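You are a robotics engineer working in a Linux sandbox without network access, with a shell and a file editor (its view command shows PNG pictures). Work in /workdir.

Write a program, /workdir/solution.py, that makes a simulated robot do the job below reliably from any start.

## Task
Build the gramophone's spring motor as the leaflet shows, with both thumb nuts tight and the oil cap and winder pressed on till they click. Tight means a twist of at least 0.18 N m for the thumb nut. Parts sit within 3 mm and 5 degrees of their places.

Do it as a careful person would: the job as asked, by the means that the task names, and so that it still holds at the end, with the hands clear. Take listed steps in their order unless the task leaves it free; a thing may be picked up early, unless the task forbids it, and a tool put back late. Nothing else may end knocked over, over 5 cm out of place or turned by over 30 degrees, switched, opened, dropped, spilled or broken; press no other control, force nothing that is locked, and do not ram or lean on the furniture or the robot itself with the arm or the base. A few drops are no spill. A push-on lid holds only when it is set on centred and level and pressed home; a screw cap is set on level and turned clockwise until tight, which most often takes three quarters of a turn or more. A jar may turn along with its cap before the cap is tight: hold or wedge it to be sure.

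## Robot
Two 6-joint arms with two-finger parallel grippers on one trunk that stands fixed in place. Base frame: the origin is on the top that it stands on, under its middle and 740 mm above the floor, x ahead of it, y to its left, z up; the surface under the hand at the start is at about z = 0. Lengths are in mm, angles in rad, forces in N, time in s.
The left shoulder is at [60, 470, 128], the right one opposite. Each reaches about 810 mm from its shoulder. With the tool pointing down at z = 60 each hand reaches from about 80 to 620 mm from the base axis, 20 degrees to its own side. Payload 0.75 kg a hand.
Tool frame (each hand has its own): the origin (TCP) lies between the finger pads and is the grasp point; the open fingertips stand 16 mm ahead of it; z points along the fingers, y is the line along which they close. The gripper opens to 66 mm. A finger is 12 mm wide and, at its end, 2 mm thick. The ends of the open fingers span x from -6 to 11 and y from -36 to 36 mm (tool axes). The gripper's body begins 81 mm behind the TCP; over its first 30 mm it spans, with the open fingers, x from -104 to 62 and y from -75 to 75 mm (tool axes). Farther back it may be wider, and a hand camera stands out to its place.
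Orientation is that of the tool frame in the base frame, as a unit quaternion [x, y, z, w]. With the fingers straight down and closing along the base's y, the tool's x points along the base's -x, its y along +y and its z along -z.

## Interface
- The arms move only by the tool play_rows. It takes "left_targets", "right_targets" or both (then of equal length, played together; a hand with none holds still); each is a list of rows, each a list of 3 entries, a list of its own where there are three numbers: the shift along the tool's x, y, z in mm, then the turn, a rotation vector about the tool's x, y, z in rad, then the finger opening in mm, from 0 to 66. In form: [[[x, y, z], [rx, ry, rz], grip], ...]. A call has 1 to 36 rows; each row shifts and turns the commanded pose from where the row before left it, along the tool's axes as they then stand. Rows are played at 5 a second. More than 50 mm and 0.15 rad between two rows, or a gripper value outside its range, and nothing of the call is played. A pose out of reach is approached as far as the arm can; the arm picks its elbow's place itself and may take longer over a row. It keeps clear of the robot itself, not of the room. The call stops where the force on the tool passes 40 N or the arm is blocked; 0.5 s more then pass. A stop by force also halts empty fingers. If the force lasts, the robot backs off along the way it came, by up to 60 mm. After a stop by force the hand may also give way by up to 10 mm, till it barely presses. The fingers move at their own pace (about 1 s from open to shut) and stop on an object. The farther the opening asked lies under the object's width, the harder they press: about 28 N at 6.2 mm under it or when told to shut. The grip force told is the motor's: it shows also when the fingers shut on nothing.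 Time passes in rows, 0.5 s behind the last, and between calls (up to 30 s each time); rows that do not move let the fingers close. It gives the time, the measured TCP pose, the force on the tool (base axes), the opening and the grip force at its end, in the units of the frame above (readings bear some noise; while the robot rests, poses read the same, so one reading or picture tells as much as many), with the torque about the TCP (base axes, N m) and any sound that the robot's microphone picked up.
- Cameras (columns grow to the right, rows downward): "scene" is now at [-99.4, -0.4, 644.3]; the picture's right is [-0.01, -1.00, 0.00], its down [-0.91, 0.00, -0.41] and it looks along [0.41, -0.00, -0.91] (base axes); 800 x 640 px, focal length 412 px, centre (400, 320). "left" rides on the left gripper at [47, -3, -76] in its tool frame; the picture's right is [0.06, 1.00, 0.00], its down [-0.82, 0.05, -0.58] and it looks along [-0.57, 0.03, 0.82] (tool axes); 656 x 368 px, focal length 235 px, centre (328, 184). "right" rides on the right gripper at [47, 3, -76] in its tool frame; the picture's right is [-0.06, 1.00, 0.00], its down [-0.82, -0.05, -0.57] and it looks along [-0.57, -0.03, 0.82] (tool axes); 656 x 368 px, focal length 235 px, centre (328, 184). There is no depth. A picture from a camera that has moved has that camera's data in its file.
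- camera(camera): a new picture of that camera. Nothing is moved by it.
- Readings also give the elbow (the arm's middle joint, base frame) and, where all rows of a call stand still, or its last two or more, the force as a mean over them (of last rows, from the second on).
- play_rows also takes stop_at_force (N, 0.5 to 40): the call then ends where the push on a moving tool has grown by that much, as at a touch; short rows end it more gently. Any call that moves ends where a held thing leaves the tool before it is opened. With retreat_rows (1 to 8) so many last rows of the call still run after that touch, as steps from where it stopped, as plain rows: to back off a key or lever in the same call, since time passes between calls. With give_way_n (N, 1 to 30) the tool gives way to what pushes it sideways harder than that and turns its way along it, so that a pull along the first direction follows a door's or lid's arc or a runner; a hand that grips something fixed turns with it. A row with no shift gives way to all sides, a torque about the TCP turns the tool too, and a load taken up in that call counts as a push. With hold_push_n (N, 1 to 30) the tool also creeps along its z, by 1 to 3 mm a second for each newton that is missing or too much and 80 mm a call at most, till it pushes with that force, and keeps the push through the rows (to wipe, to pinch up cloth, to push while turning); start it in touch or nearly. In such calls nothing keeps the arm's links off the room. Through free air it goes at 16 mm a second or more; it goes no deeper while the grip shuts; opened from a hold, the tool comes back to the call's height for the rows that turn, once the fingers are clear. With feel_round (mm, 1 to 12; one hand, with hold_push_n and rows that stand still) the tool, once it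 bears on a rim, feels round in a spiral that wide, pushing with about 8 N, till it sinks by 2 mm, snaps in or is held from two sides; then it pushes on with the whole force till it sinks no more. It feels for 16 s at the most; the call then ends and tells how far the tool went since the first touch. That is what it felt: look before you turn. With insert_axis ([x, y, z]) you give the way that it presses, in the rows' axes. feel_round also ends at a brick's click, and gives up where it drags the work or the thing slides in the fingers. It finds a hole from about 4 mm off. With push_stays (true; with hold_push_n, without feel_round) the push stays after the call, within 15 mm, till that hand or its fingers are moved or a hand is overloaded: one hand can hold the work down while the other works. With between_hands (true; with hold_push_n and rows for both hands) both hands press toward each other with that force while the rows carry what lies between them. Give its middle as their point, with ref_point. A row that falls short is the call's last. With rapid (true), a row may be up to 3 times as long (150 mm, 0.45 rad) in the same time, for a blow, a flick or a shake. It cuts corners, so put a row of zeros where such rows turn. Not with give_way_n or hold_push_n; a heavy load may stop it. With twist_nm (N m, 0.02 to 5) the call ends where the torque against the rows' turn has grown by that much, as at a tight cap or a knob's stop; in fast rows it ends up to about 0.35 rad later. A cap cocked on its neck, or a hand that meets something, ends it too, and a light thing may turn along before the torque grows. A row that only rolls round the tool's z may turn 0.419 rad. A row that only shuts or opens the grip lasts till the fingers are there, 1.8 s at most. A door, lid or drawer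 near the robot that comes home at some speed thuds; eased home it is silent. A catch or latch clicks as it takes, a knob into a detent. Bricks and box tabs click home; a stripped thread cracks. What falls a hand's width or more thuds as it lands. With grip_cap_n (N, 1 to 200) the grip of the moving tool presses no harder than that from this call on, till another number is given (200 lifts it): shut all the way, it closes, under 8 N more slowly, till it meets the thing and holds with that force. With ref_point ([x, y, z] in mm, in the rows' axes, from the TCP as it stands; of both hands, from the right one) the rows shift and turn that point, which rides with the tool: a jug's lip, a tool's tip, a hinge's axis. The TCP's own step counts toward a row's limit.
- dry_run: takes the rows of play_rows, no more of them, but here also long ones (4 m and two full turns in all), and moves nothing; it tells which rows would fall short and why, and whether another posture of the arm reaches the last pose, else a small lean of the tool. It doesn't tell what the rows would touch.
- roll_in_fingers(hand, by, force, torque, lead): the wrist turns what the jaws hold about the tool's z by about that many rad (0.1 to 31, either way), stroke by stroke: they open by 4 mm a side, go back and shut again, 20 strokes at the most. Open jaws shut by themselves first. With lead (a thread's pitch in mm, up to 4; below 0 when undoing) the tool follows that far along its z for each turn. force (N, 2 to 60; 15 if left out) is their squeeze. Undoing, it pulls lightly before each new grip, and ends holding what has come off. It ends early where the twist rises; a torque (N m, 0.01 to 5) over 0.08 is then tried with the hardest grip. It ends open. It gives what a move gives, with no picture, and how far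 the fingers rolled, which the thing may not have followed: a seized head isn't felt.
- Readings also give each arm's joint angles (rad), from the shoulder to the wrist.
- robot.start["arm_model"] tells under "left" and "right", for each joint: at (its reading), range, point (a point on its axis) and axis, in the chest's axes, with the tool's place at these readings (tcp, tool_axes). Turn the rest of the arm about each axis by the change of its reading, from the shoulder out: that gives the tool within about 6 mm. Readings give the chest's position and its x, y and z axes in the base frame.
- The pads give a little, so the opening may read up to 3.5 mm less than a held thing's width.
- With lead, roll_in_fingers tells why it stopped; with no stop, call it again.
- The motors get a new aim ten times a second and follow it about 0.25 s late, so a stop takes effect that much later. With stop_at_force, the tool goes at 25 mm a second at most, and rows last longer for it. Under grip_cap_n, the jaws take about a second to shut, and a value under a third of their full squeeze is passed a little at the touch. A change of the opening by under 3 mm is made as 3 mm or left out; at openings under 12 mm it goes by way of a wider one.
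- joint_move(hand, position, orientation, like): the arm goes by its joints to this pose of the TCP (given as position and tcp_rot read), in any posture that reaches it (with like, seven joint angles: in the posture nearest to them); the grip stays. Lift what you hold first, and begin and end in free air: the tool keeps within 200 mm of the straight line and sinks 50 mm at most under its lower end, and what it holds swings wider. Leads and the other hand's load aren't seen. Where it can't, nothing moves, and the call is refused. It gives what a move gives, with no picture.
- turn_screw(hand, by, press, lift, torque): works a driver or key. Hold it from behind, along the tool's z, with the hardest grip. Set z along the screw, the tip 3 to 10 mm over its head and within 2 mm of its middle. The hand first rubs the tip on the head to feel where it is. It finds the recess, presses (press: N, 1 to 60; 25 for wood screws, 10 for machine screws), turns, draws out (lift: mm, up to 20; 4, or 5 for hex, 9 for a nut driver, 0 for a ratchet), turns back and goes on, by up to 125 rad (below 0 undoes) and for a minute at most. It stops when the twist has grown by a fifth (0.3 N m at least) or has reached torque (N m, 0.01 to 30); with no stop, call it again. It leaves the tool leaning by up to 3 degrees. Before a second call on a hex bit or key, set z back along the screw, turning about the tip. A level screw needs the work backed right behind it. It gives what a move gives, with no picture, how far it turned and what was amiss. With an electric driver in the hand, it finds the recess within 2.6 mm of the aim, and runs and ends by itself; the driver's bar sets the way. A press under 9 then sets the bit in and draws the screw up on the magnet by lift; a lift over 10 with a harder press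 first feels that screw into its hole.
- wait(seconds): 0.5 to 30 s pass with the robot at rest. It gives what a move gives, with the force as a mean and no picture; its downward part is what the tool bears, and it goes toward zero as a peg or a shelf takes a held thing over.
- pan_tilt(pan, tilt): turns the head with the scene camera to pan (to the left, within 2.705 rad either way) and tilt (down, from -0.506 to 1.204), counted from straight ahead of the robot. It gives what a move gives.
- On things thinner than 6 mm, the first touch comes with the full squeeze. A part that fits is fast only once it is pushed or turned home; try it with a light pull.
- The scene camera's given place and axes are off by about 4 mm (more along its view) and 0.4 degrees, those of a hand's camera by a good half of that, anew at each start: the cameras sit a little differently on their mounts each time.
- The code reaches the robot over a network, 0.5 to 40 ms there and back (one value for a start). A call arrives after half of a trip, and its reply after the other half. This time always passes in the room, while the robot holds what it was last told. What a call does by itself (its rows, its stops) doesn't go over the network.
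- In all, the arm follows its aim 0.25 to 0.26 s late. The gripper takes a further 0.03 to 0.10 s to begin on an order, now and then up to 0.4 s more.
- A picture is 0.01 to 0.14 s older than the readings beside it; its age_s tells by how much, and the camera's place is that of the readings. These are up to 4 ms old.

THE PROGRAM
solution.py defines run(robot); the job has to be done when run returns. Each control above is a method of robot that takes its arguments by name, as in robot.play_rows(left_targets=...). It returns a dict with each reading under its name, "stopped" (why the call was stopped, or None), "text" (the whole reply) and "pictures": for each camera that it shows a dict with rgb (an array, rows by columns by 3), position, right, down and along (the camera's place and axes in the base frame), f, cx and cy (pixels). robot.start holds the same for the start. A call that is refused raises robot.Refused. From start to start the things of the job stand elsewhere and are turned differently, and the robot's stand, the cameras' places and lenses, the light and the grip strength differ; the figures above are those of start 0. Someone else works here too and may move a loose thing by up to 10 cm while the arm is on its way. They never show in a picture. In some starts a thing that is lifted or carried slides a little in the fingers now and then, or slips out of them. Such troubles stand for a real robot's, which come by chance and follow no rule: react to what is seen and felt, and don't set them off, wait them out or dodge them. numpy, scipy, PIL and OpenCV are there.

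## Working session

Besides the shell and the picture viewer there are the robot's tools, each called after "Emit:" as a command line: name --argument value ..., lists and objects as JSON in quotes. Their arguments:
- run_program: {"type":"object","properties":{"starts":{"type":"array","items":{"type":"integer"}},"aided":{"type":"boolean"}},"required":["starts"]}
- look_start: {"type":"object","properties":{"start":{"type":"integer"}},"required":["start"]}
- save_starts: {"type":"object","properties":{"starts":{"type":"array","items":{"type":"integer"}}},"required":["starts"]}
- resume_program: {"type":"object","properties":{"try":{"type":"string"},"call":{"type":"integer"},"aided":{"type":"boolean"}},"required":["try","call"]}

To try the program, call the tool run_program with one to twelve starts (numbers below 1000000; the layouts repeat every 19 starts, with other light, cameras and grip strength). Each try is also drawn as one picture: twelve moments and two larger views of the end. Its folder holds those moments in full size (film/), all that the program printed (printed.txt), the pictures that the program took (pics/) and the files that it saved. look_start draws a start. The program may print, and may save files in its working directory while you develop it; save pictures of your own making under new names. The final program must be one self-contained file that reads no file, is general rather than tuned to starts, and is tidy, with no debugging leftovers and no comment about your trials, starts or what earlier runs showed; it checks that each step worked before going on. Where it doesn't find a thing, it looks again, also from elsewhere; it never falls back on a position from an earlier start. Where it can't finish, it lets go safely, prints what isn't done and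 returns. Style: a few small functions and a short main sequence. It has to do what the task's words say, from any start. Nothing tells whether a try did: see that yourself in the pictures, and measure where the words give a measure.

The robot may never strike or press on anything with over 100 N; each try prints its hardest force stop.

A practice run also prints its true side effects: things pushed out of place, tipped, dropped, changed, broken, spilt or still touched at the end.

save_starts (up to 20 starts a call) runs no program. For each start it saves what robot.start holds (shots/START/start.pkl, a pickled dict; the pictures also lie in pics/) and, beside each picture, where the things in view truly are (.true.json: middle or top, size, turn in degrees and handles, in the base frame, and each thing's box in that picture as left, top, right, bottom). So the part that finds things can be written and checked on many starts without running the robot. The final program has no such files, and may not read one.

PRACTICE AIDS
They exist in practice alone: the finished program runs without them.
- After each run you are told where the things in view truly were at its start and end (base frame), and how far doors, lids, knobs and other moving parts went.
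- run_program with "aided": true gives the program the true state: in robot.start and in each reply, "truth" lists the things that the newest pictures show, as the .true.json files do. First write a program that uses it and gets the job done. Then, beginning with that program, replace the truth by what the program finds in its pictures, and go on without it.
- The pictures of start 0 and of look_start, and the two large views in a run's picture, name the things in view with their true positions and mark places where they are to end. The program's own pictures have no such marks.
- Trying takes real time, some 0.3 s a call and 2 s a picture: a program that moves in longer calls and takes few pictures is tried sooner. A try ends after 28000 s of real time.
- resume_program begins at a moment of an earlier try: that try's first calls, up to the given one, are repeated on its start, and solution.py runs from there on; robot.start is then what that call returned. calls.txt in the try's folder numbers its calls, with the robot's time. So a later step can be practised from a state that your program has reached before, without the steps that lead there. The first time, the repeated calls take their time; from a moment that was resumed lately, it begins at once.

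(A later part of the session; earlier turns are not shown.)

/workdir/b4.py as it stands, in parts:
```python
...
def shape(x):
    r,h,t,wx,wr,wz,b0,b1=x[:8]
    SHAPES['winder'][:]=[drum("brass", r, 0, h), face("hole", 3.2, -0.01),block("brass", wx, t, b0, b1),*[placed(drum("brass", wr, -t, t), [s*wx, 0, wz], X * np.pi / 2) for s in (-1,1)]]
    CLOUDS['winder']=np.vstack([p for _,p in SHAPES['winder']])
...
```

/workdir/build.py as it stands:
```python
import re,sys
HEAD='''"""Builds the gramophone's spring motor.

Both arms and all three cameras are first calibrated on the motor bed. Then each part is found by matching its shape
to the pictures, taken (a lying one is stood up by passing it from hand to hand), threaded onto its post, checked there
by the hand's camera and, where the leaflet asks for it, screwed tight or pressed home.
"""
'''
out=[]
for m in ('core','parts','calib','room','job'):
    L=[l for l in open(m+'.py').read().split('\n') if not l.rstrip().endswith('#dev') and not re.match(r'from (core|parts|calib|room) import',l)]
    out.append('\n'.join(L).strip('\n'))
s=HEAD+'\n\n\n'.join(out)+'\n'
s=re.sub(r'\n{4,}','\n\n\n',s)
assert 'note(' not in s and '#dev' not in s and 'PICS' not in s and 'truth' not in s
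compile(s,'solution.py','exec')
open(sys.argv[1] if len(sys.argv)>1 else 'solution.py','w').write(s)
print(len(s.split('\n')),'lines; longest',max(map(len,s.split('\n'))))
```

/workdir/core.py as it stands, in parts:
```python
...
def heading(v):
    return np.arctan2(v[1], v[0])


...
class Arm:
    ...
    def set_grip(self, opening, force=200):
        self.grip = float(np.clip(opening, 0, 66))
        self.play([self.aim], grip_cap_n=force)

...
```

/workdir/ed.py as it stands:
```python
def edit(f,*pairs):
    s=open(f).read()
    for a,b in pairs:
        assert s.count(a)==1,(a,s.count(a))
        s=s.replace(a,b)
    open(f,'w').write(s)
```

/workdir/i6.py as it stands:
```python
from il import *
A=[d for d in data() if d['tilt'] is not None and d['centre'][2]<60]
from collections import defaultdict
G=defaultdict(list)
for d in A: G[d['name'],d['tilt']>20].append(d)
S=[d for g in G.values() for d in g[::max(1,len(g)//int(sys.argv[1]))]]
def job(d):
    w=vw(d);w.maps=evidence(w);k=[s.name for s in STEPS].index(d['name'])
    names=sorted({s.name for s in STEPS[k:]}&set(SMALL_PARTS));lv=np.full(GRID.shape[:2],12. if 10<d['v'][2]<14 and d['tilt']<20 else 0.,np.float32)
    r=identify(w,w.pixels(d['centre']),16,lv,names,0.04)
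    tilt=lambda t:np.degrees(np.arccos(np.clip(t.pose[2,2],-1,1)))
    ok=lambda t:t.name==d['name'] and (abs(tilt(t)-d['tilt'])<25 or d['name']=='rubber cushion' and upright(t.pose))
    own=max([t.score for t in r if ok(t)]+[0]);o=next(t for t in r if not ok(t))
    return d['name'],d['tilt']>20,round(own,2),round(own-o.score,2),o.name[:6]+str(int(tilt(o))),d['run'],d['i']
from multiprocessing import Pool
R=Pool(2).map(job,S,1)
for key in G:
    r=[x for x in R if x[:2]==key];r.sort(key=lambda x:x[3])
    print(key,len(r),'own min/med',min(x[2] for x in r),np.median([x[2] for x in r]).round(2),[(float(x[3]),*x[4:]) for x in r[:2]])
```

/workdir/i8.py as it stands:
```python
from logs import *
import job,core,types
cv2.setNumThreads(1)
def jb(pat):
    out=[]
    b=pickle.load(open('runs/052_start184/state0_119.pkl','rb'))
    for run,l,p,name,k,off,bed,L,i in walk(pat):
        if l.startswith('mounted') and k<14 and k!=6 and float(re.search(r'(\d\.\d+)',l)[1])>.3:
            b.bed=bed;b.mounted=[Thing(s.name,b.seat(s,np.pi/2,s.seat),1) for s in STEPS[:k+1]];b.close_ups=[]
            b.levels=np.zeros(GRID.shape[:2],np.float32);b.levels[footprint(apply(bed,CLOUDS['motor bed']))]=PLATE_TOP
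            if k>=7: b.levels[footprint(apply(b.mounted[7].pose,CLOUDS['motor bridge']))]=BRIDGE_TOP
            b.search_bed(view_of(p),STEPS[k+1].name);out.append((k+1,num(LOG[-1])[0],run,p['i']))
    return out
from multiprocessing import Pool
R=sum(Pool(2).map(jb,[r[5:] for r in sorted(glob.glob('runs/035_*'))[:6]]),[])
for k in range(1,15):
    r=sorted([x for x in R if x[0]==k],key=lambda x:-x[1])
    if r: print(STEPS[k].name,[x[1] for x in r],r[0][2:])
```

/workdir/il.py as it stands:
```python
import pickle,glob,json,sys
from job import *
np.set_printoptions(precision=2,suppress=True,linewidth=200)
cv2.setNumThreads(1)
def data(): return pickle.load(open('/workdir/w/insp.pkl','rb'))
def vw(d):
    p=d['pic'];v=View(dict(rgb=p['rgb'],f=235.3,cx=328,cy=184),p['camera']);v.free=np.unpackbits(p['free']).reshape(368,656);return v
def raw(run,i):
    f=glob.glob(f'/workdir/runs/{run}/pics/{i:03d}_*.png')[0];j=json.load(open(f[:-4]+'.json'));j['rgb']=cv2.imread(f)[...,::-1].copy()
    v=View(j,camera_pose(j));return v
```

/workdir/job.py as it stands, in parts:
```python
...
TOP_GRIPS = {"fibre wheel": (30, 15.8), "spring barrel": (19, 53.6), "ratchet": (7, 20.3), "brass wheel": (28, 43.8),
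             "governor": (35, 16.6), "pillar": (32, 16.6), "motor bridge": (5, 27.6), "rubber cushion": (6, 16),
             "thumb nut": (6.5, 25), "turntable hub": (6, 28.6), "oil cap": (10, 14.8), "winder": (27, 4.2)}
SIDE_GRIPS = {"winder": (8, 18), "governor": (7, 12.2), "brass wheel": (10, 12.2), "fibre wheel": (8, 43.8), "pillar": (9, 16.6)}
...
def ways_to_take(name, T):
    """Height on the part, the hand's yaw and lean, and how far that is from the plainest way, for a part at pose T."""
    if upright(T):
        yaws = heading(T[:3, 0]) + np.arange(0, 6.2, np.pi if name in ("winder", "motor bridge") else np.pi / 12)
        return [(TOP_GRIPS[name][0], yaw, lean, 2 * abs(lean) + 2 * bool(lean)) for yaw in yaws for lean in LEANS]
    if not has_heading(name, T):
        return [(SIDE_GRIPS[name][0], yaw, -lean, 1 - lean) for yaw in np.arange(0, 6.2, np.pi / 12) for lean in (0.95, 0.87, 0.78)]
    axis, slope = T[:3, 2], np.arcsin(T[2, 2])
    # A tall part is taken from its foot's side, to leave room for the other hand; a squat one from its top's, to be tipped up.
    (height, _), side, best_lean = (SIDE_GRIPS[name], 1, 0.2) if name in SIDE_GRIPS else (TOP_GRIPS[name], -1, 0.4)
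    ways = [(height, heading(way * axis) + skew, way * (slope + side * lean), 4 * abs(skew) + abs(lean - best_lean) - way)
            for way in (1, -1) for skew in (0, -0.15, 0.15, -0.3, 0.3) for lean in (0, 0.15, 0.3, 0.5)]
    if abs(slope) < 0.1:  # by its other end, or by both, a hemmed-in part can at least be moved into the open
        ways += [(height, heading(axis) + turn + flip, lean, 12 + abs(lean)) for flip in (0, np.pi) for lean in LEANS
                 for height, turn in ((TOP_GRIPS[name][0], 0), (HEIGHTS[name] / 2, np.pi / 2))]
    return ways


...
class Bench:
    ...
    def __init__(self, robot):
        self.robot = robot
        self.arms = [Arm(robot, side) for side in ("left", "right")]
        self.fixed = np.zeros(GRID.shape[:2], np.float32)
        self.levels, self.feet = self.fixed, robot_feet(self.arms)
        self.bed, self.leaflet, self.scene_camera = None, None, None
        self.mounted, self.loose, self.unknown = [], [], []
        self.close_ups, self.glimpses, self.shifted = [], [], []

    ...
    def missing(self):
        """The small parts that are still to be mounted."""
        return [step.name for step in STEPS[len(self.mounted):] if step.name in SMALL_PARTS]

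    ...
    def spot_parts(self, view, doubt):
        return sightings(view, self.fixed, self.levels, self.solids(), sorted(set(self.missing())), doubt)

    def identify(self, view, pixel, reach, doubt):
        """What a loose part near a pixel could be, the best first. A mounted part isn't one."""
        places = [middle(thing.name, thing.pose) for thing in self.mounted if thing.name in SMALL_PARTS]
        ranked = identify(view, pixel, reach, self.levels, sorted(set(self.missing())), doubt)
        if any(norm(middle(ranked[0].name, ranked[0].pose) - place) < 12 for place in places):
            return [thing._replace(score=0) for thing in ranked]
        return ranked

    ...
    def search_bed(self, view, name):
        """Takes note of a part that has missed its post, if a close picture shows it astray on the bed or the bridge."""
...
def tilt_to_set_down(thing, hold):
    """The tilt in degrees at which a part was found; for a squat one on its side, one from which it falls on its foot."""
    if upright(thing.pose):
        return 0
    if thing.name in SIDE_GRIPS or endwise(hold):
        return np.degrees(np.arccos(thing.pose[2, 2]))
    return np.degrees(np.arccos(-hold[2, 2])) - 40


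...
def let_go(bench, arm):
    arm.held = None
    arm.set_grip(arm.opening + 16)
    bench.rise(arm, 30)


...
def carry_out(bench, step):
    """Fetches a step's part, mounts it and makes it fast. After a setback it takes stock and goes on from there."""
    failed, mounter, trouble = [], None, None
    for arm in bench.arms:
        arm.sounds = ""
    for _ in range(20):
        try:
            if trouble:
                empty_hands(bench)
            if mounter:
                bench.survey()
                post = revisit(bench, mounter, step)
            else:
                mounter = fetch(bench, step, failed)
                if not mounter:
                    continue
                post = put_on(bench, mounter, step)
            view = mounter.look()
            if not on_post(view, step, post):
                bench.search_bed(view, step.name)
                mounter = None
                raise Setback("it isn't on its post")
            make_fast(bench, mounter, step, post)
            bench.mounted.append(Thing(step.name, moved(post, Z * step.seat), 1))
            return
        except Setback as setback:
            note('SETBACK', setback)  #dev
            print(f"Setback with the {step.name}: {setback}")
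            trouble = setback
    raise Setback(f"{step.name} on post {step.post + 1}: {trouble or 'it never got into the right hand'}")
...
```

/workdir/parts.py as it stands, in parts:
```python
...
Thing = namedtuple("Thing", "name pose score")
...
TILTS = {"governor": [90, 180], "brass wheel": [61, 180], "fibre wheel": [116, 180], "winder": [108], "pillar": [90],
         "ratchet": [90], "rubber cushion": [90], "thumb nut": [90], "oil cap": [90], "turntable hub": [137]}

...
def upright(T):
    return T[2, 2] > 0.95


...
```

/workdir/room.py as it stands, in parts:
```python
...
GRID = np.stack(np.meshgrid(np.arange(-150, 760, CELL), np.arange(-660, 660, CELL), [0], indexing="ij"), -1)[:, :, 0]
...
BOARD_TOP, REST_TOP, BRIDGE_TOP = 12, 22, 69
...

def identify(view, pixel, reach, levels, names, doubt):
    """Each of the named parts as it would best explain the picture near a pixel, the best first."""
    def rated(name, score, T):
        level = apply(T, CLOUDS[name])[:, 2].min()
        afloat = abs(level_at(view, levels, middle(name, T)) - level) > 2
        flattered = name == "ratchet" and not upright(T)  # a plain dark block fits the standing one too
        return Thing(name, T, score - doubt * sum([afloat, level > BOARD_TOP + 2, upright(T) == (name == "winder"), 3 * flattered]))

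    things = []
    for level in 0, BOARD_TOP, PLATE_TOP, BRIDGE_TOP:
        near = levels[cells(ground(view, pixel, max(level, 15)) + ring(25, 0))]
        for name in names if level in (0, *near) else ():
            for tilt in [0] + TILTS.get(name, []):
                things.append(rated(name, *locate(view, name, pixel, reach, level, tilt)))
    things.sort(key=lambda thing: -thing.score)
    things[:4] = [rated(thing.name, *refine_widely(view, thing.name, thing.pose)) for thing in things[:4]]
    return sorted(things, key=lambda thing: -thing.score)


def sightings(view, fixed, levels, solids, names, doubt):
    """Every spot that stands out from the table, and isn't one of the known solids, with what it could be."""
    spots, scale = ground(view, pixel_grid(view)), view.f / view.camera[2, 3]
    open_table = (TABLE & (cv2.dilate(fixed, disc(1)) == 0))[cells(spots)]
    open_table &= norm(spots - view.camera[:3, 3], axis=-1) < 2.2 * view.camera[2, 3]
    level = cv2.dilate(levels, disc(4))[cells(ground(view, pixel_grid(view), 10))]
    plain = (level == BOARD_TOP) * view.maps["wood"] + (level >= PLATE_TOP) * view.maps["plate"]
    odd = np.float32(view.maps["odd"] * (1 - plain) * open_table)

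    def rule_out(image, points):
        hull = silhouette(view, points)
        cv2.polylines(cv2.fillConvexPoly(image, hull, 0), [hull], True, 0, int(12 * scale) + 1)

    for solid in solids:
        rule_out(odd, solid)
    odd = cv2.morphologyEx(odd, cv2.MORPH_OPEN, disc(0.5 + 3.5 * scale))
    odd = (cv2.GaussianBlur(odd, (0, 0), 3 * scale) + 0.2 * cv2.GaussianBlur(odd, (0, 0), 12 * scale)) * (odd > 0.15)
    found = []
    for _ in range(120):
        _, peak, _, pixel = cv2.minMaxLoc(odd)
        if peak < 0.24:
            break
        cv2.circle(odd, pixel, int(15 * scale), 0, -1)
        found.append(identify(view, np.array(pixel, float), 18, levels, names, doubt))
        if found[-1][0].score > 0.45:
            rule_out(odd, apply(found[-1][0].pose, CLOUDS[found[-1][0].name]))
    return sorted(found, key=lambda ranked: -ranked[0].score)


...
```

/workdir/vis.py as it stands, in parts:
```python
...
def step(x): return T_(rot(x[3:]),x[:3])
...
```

```bash
cd /workdir && python3 - <<'EOF'
from ed import edit
edit('parts.py',('"turntable hub": [137]}','"turntable hub": [90, 137]}'))
edit('room.py',
('''def identify(view, pixel, reach, levels, names, doubt):
    """Each of the named parts as it would best explain the picture near a pixel, the best first."""
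''','''def identify(view, pixel, reach, levels, names, doubt, dropped):
    """Each of the named parts as it would best explain the picture near a pixel, the best first."""
'''),
('''        flattered = name == "ratchet" and not upright(T)  # a plain dark block fits the standing one too
        return Thing(name, T, score - doubt * sum([afloat, level > BOARD_TOP + 2, upright(T) == (name == "winder"), 3 * flattered]))
''','''        upset = upright(T) == (name == "winder") and name != dropped
        flattered = name == "ratchet" and not upright(T)  # a plain dark block fits the standing one too
        return Thing(name, T, score - doubt * sum([afloat, level > BOARD_TOP + 2, upset, 3 * flattered]))
'''),
('def sightings(view, fixed, levels, solids, names, doubt):','def sightings(view, fixed, levels, solids, names, doubt, dropped):'),
('18, levels, names, doubt))','18, levels, names, doubt, dropped))'))
edit('job.py',
('sorted(set(self.missing())), doubt)\n\n    def identify','sorted(set(self.missing())), doubt, self.dropped)\n\n    def identify'),
('ranked = identify(view, pixel, reach, self.levels, sorted(set(self.missing())), doubt)','ranked = identify(view, pixel, reach, self.levels, sorted(set(self.missing())), doubt, self.dropped)'),
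('self.close_ups, self.glimpses, self.shifted = [], [], []','self.close_ups, self.glimpses, self.shifted, self.dropped = [], [], [], None'),
('''    axis, slope = T[:3, 2], np.arcsin(T[2, 2])
''','''    axis, slope, skews = T[:3, 2], np.arcsin(T[2, 2]), (0, -0.15, 0.15, -0.3, 0.3)
    if slope < -0.5 and name not in SIDE_GRIPS:  # the more the hand leans, the farther it can turn the part over
        return [(TOP_GRIPS[name][0], heading(axis) + skew, -lean, 4 * abs(skew) - 4 * lean)
                for skew in skews for lean in (0.68, 0.5, 0.25, 0)]
'''),
('for way in (1, -1) for skew in (0, -0.15, 0.15, -0.3, 0.3) for lean','for way in (1, -1) for skew in skews for lean'),
('''    return np.degrees(np.arccos(-hold[2, 2])) - 40
''','''    in_hand = np.degrees(np.arccos(-hold[2, 2]))
    return in_hand - np.clip(in_hand - 50, 40, 48)
'''),
('''    else:
        arm.held = None
        arm.set_grip(max(arm.grip, arm.opening + 12))''','''    else:
        bench.dropped, arm.held = arm.held or bench.dropped, None
        arm.set_grip(max(arm.grip, arm.opening + 12))'''),
('''                bench.search_bed(view, step.name)
                mounter = None
''','''                mounter, bench.dropped = None, step.name
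                bench.search_bed(view, step.name)
'''),
('''    failed, mounter, trouble = [], None, None
''','''    failed, mounter, trouble, bench.dropped = [], None, None, None
'''))
EOF
sed -i "s/names,0.04)/names,0.04,None)/" i6.py; grep -n "sightings\|identify(" a22.py i8.py
grep -n "tilt_to_set_down" -A8 job.py | tail -9
cat > hook.py <<'EOF'
b.levels=np.zeros(GRID.shape[:2],np.float32);b.dropped=None
_a=b.arms[0];_a.held='turntable hub';_a.width=200
import job
_f=job.fetch
def _g(bench,step,failed,_f=_f):
    if step.name=='turntable hub': bench.dropped=step.name
    return _f(bench,step,failed)
job.fetch=_g;_a.held=None
EOF
echo 14 > upto.txt; echo "runs/061_start192/state0_119.pkl 13 1122" > resume.txt
```

```text
a22.py:12:    F=sightings(v,fixed,lv,robot_feet(arms)+bed_solids(bed)+[apply(b.pose,CLOUDS[b.name]) for b in B],list(dict.fromkeys(NAMES)),0.1)
451:def tilt_to_set_down(thing, hold):
452-    """The tilt in degrees at which a part was found; for a squat one on its side, one from which it falls on its foot."""
453-    if upright(thing.pose):
454-        return 0
455-    if thing.name in SIDE_GRIPS or endwise(hold):
456-        return np.degrees(np.arccos(thing.pose[2, 2]))
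457-    in_hand = np.degrees(np.arccos(-hold[2, 2]))
458-    return in_hand - np.clip(in_hand - 50, 40, 48)
459-
```

Emit:
resume_program --try "060_start192" --call 1122 --aided true

```text
start 192: the program ran to its end; ended at 1523 s after 110 calls; force stops 0; side effects: none; picture: runs/063_start192/film.png
truly, at the start (base frame, mm): fibre wheel middle [84.0, 312.0, 19.0], turned 46.0 degrees; spring barrel middle [196.0, 275.0, 13.0], turned -99.0 degrees; brass wheel middle [277.0, 318.0, 32.0], turned -138.0 degrees; ratchet middle [455.0, 390.0, 8.0], turned 3.0 degrees; governor middle [354.0, 220.0, 20.0], turned -93.0 degrees; motor bridge middle [298.0, -146.0, 27.0], turned -89.0 degrees; pillar middle [-4.0, -249.0, 21.0], turned 155.0 degrees; rubber cushion middle [176.0, -300.0, 5.0], turned -150.0 degrees; pillar middle [109.0, -151.0, 21.0], turned -140.0 degrees; rubber cushion middle [380.0, -153.0, 5.0], turned 127.0 degrees; turntable hub middle [326.0, 87.0, 9.0], turned 43.0 degrees; thumb nut middle [68.0, -196.0, 7.0], turned -67.0 degrees; thumb nut middle [131.0, -237.0, 7.0], turned -16.0 degrees; oil cap middle [108.0, 100.0, 9.0], turned 64.0 degrees; winder middle [36.0, 159.0, 9.0], turned -53.0 degrees; bridge rest middle [298.0, -146.0, 11.0], turned -89.0 degrees
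truly, at the end (base frame, mm): fibre wheel middle [200.0, 77.0, 37.0], turned 37.0 degrees; spring barrel middle [200.0, 145.0, 31.0], turned -144.0 degrees; brass wheel middle [200.0, 109.0, 38.0], turned 32.0 degrees; governor middle [201.0, 44.0, 38.0], turned -151.0 degrees; motor bridge middle [199.0, 100.0, 64.0], turned -90.0 degrees; pillar middle [200.0, 10.0, 39.0], turned 168.0 degrees; rubber cushion middle [200.0, 10.0, 73.0], turned 113.0 degrees; pillar middle [200.0, 190.0, 39.0], turned 179.0 degrees; turntable hub middle [200.0, 77.0, 77.0], turned -138.0 degrees; thumb nut middle [200.0, 190.0, 84.0], turned -149.0 degrees; thumb nut middle [200.0, 10.0, 84.0], turned -23.0 degrees; oil cap middle [108.0, 100.0, 9.0], turned 64.0 degrees; winder middle [200.0, 145.0, 89.0], turned 90.0 degrees; wheel board middle [280.0, 345.0, 13.0], turned -90.0 degrees; mug middle [570.0, -430.0, 48.0], turned -78.0 degrees; bridge rest middle [298.0, -146.0, 11.0], turned -89.0 degrees
```

```bash
cd /workdir; cut -c1-220 runs/063_start192/log.txt | head -70
```

```text
===== turntable hub 3 1124
survey 16 [] []
reach turntable hub left [333.1 142.5  15. ] yaw 53.24 lean 17.19 room 4
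   #0
inspect turntable hub [  8.4   9.3   1.8 -44.1  17.1  29.3] ['turntab~17:0.36', 'turntab-0:0.30', 'turntab~15:0.27', 'oil cap~8:0.20']
reach turntable hub left [341.5 151.8  16.8] yaw 84.47 lean 38.96 room 4
   #1
inspect turntable hub [ -0.2   0.9   0.   -0.    0.  146.8] ['turntab~17:0.53', 'turntab~15:0.47', 'turntab-0:0.39', 'oil cap0:0.17']
reach turntable hub right [341.3 152.7  16.8] yaw -119.4 lean 38.96 room 2
   #2
inspect turntable hub [-1.5 -1.8  0.  -0.   0.  26.4] ['turntab~17:0.63', 'oil cap~8:0.27', 'oil cap0:0.27', 'turntab~15:0.27']
reach turntable hub right [339.8 150.9  16.8] yaw -101.46 lean 38.96 room 4
   #3
inspect turntable hub [ 0.1  0.5  0.  -0.   0.   0. ] ['turntab~17:0.53', 'oil cap0:0.30', 'turntab~15:0.29', 'oil cap~8:0.23']
   #4
sight 0.56 [-1.1  0.4  0.   2.8]
   #5
sight 0.54 [-0.  -1.4 -0.  -5.7]
closed 28.2 33.1 28.6 [ 8.9  0.1 10. ]
set aside turntable hub [315.1   8.5  11.5]
   down [316.9  10.8  13.8] [ 0.4 -1.8  9.3]
survey 13 [] []
reach turntable hub right [305.9   1.5  15. ] yaw 3.68 lean 8.59 room 3
   #6
inspect turntable hub [ 11.8   1.2 -15.  -67.2 -71.6 -71.6] ['turntab-0:0.57', 'turntab~17:0.40', 'turntab~15:0.31', 'oil cap0:0.16']
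reach turntable hub left [317.7   2.7  -0. ] yaw -60.0 lean 0.0 room 4
   #7
inspect turntable hub [0.9 0.5 0.  0.  0.  0. ] ['turntab-0:0.56', 'turntab~17:0.44', 'turntab~15:0.38', 'oil cap0:0.22']
   #8
sight 0.53 [-0. -0.  0.  0.]
   push 3 [320.2  -0.1  17.8] [0.4 1.1 3. ] 
table at 2.03
   #9
sight 0.51 [ 0.4 -0.7  0.   0. ]
closed 28.4 33.2 28.6 [ 3.  0. 19.]
   #10
in hand 0.4 [-0.5 -0.4  0.  -0.  -0.  -0. ] ([-4.0, 3.0, 0.0], 0)
bed 1.0 [ 0.2 -0.4  0.4] 0.02
near [ 0.1  0.6 98.6  0.3  0.1  0. ] F [ 0.1 -3.8 -0.3] 28.4
sunk [ 0.1  0.4 85.9  1.7  0.4  0.1] F [-0.8 -0.2  1. ] 28.4
   #11
on axis turntable hub 0.37 [-0.6 -0.3] ([-4.0, 3.0, 1.0], 2)
lowered [ 0.1 -0.5 68.4 -0.1 -0.1 -0.2] F [ 0.5 -2.2 10.8] 28.4
   #12
mounted turntable hub 0.49 [-0.4 -0. ] [([200.0, 77.0, 77.0], 0)]
```

```bash
cd /workdir && sed -i "s/list(dict.fromkeys(NAMES)),0.1)/list(dict.fromkeys(NAMES)),0.1,None)/" a22.py && sed -e "s/^A=\[d for d in data() if /A=[d for d in data() if d['name']=='turntable hub' and /" -e "s/for x in r\[:2\]/for x in r[:12]/" i6.py > j3.py && time python3 j3.py 200 && time python3 i6.py 20
```

```text
('turntable hub', False) 69 own min/med 0.42 0.52 [(-0.0, 'turnta90', '022_start1', 98), (0.01, 'turnta90', '031_start118', 101), (0.02, 'oil ca0', '038_start138', 112), (0.02, 'turnta90', '038_start149', 101), (0.03, 'oil ca0', '025_start51', 127), (0.03, 'turnta137', '025_start58', 115), (0.04, 'turnta137', '022_start1', 95), (0.06, 'turnta137', '035_start115', 101), (0.06, 'turnta136', '035_start46', 167), (0.06, 'turnta90', '038_start145', 98), (0.07, 'turnta90', '025_start46', 130), (0.07, 'turnta137', '031_start115', 103)]
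('fibre wheel', False) 23 own min/med 0.6 0.74 [(0.09, 'pillar0', '035_start72', 16), (0.1, 'pillar0', '022_start13', 19)]
('spring barrel', False) 23 own min/med 0.56 0.82 [(0.28, 'brass 61', '038_start139', 22), (0.38, 'brass 61', '031_start107', 20)]
('ratchet', False) 23 own min/med 0.58 0.72 [(0.11, 'rubber0', '025_start58', 28), (0.13, 'pillar0', '022_start5', 24)]
('brass wheel', False) 21 own min/med 0.73 0.79 [(0.25, 'rubber0', '025_start47', 38), (0.3, 'rubber0', '031_start114', 37)]
('governor', False) 22 own min/med 0.68 0.77 [(0.14, 'rubber0', '022_start1', 34), (0.14, 'rubber0', '025_start47', 55)]
('pillar', False) 21 own min/med 0.54 0.65 [(0.07, 'rubber0', '025_start57', 49), (0.11, 'rubber0', '035_start2', 44)]
('rubber cushion', False) 22 own min/med 0.92 0.96 [(0.32, 'rubber90', '025_start46', 79), (0.44, 'rubber90', '022_start1', 54)]
('thumb nut', False) 22 own min/med 0.84 0.93 [(0.27, 'thumb 90', '022_start1', 67), (0.3, 'thumb 90', '031_start107', 89)]
('winder', True) 23 own min/med 0.83 0.9 [(0.34, 'winder0', '025_start47', 136), (0.4, 'winder0', '035_start123', 106)]
('turntable hub', False) 23 own min/med 0.42 0.53 [(0.03, 'oil ca0', '025_start51', 127), (0.04, 'turnta137', '022_start1', 95)]
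('oil cap', False) 22 own min/med 0.56 0.66 [(0.14, 'oil ca90', '031_start112', 114), (0.16, 'oil ca90', '022_start9', 121)]
('brass wheel', True) 24 own min/med 0.41 0.66 [(-0.37, 'brass 0', '038_start142', 46), (0.09, 'thumb 90', '035_start122', 35)]
('winder', False) 7 own min/med 0.77 0.82 [(0.49, 'winder108', '022_start2', 103), (0.51, 'oil ca0', '025_start59', 120)]
('governor', True) 9 own min/med 0.48 0.56 [(0.05, 'pillar90', '031_start117', 38), (0.05, 'turnta90', '053_start180', 0)]
('pillar', True) 6 own min/med 0.49 0.6 [(0.18, 'rubber90', '035_start46', 116), (0.22, 'thumb 90', '035_start46', 69)]
('rubber cushion', True) 1 own min/med 0.91 0.91 [(0.44, 'rubber90', '035_start119', 81)]
real	0m14.624s
user	0m25.419s
sys	0m1.645s

real	1m24.996s
user	2m43.137s
sys	0m4.154s
```

```bash
cd /workdir && python3 - <<'EOF'
from ed import edit
edit('room.py',
('''        upset = upright(T) == (name == "winder") and name != dropped
        flattered = name == "ratchet" and not upright(T)  # a plain dark block fits the standing one too
''','''        upset = upright(T) == (name == "winder") and name != dropped
        flattered = not upright(T) if name == "ratchet" else upset and name == "turntable hub"  # these fit a standing one too
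'''))
EOF
echo "runs/061_start199/state0_119.pkl 13 1185" > resume.txt
```

```text
(no output)
```

Emit:
resume_program --try "060_start199" --call 1185 --aided true

```text
start 199: the program ran to its end; ended at 1779 s after 79 calls; force stops 0; side effects: none; picture: runs/064_start199/film.png
truly, at the start (base frame, mm): fibre wheel middle [62.0, 177.0, 19.0], turned -162.0 degrees; spring barrel middle [175.0, 268.0, 13.0], turned 63.0 degrees; brass wheel middle [329.0, 272.0, 20.0], turned -61.0 degrees; governor middle [90.0, -8.0, 20.0], turned -8.0 degrees; motor bridge middle [333.0, -285.0, 27.0], turned -93.0 degrees; pillar middle [309.0, -142.0, 21.0], turned -81.0 degrees; rubber cushion middle [17.0, -197.0, 5.0], turned 123.0 degrees; pillar middle [259.0, -156.0, 21.0], turned -141.0 degrees; rubber cushion middle [58.0, -299.0, 5.0], turned 82.0 degrees; turntable hub middle [40.0, -78.0, 9.0], turned -93.0 degrees; thumb nut middle [292.0, 58.0, 7.0], turned 78.0 degrees; thumb nut middle [98.0, -181.0, 7.0], turned 109.0 degrees; oil cap middle [165.0, -393.0, 9.0], turned -10.0 degrees; winder middle [149.0, -316.0, 9.0], turned -57.0 degrees; leaflet middle [506.0, 81.0, 133.0], turned -97.0 degrees; bridge rest middle [333.0, -285.0, 11.0], turned -93.0 degrees
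truly, at the end (base frame, mm): fibre wheel middle [200.0, -23.0, 37.0], turned -165.0 degrees; spring barrel middle [200.0, 45.0, 31.0], turned 35.0 degrees; brass wheel middle [200.0, 9.0, 38.0], turned 164.0 degrees; motor bridge middle [199.0, -1.0, 64.0], turned -90.0 degrees; pillar middle [200.0, 90.0, 39.0], turned -67.0 degrees; rubber cushion middle [200.0, -90.0, 73.0], turned 113.0 degrees; pillar middle [200.0, -90.0, 39.0], turned -113.0 degrees; turntable hub middle [200.0, -23.0, 77.0], turned -89.0 degrees; thumb nut middle [200.0, 90.0, 84.0], turned -16.0 degrees; thumb nut middle [200.0, -90.0, 84.0], turned 106.0 degrees; oil cap middle [165.0, -393.0, 9.0], turned -10.0 degrees; winder middle [200.0, 45.0, 89.0], turned -90.0 degrees; bridge rest middle [333.0, -285.0, 11.0], turned -93.0 degrees; wheel board middle [276.0, 212.0, 13.0], turned -89.0 degrees; mug middle [570.0, -530.0, 48.0], turned -78.0 degrees; leaflet middle [511.0, 77.0, 133.0], turned -99.0 degrees
```

```bash
cd /workdir; cut -c1-220 runs/064_start199/log.txt | grep -v "^   #" | head -70
```

```text
===== turntable hub 3 1187
survey 12 [] []
reach turntable hub left [385.5  36.5  16.8] yaw -157.79 lean 28.65 room 2
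inspect turntable hub [ 4.   2.4  0.  -0.   0.   8.5] ['turntab~17:0.46', 'oil cap~8:0.30', 'turntab-0:0.29', 'turntab~15:0.27']
reach turntable hub left [389.5  39.   16.8] yaw -166.39 lean 28.65 room 2
inspect turntable hub [-0.2  0.1  0.  -0.   0.   2.8] ['turntab~17:0.43', 'oil cap~8:0.34', 'turntab-0:0.28', 'turntab~15:0.26']
sight 0.47 [ 0.4 -0.1  0.  -4.3]
sight 0.45 [-0.1 -0.3  0.   2.9]
closed 29.8 33.5 28.6 [ 9.3 -0.7  9.7]
set aside turntable hub [315.    7.5  13.2]
   down [316.2   6.9  11.8] [-0.6  2.   6.1]
survey 9 [] [('turntable hub', array([267.,  13.]))]
reach turntable hub left [300.2  15.5  15. ] yaw -0.62 lean 8.59 room 4
inspect turntable hub [ 12.   -0.6 -15.  -69.2 -68.5 -68.5] ['turntab-0:0.54', 'turntab~17:0.42', 'turntab~15:0.33', 'oil cap0:0.21']
reach turntable hub left [312.2  14.9  -0. ] yaw -30.0 lean 0.0 room 4
inspect turntable hub [-0.1  0.6  0.   0.   0.   0. ] ['turntab-0:0.58', 'turntab~17:0.47', 'turntab~15:0.32', 'oil cap0:0.22']
sight 0.57 [ 0.2 -0.1  0.   0. ]
   push 3 [314.2  12.7  16.2] [0.5 1.  4.9] 
table at 0.43
sight 0.57 [ 0.3 -0.1 -0.   0. ]
closed 29.1 32.7 28.6 [ 3.2  0.3 19. ]
in hand 0.49 [-0.8 -0.   0.  -0.  -0.  -0. ] ([-6.0, -2.0, -1.0], 0)
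bed 0.99 [0.5 0.2 0.3] -0.0
near [-0.5 -0.2 98.8 -0.2 -0.1 -0.1] F [-0.2 -0.4 -1.3] 29.1
sunk [ 0.4  0.6 85.3  1.   0.4  0.2] F [0.4 0.  0.8] 29.1
on axis turntable hub 0.5 [0.2 0. ] ([-5.0, -2.0, -1.0], 1)
lowered [ 0.5  0.7 69.4  0.1 -0.   0.2] F [ 2.5 -5.8  8.1] 29.1
mounted turntable hub 0.54 [0.5 0.2] [([200.0, -23.0, 77.0], 0)]
```

```bash
cd /workdir && rm -f hook.py; echo 15 > upto.txt; python3 build.py; cp solution.py final_v7.py; mkdir -p bak/c12b && cp core.py parts.py calib.py room.py job.py bak/c12b/; python3 -c "import solution"; wc -l solution.py; awk 'length>132' solution.py; grep -n "note(\|truth\|#dev\|open(" solution.py
```

```text
1930 lines; longest 132
1929 solution.py
```

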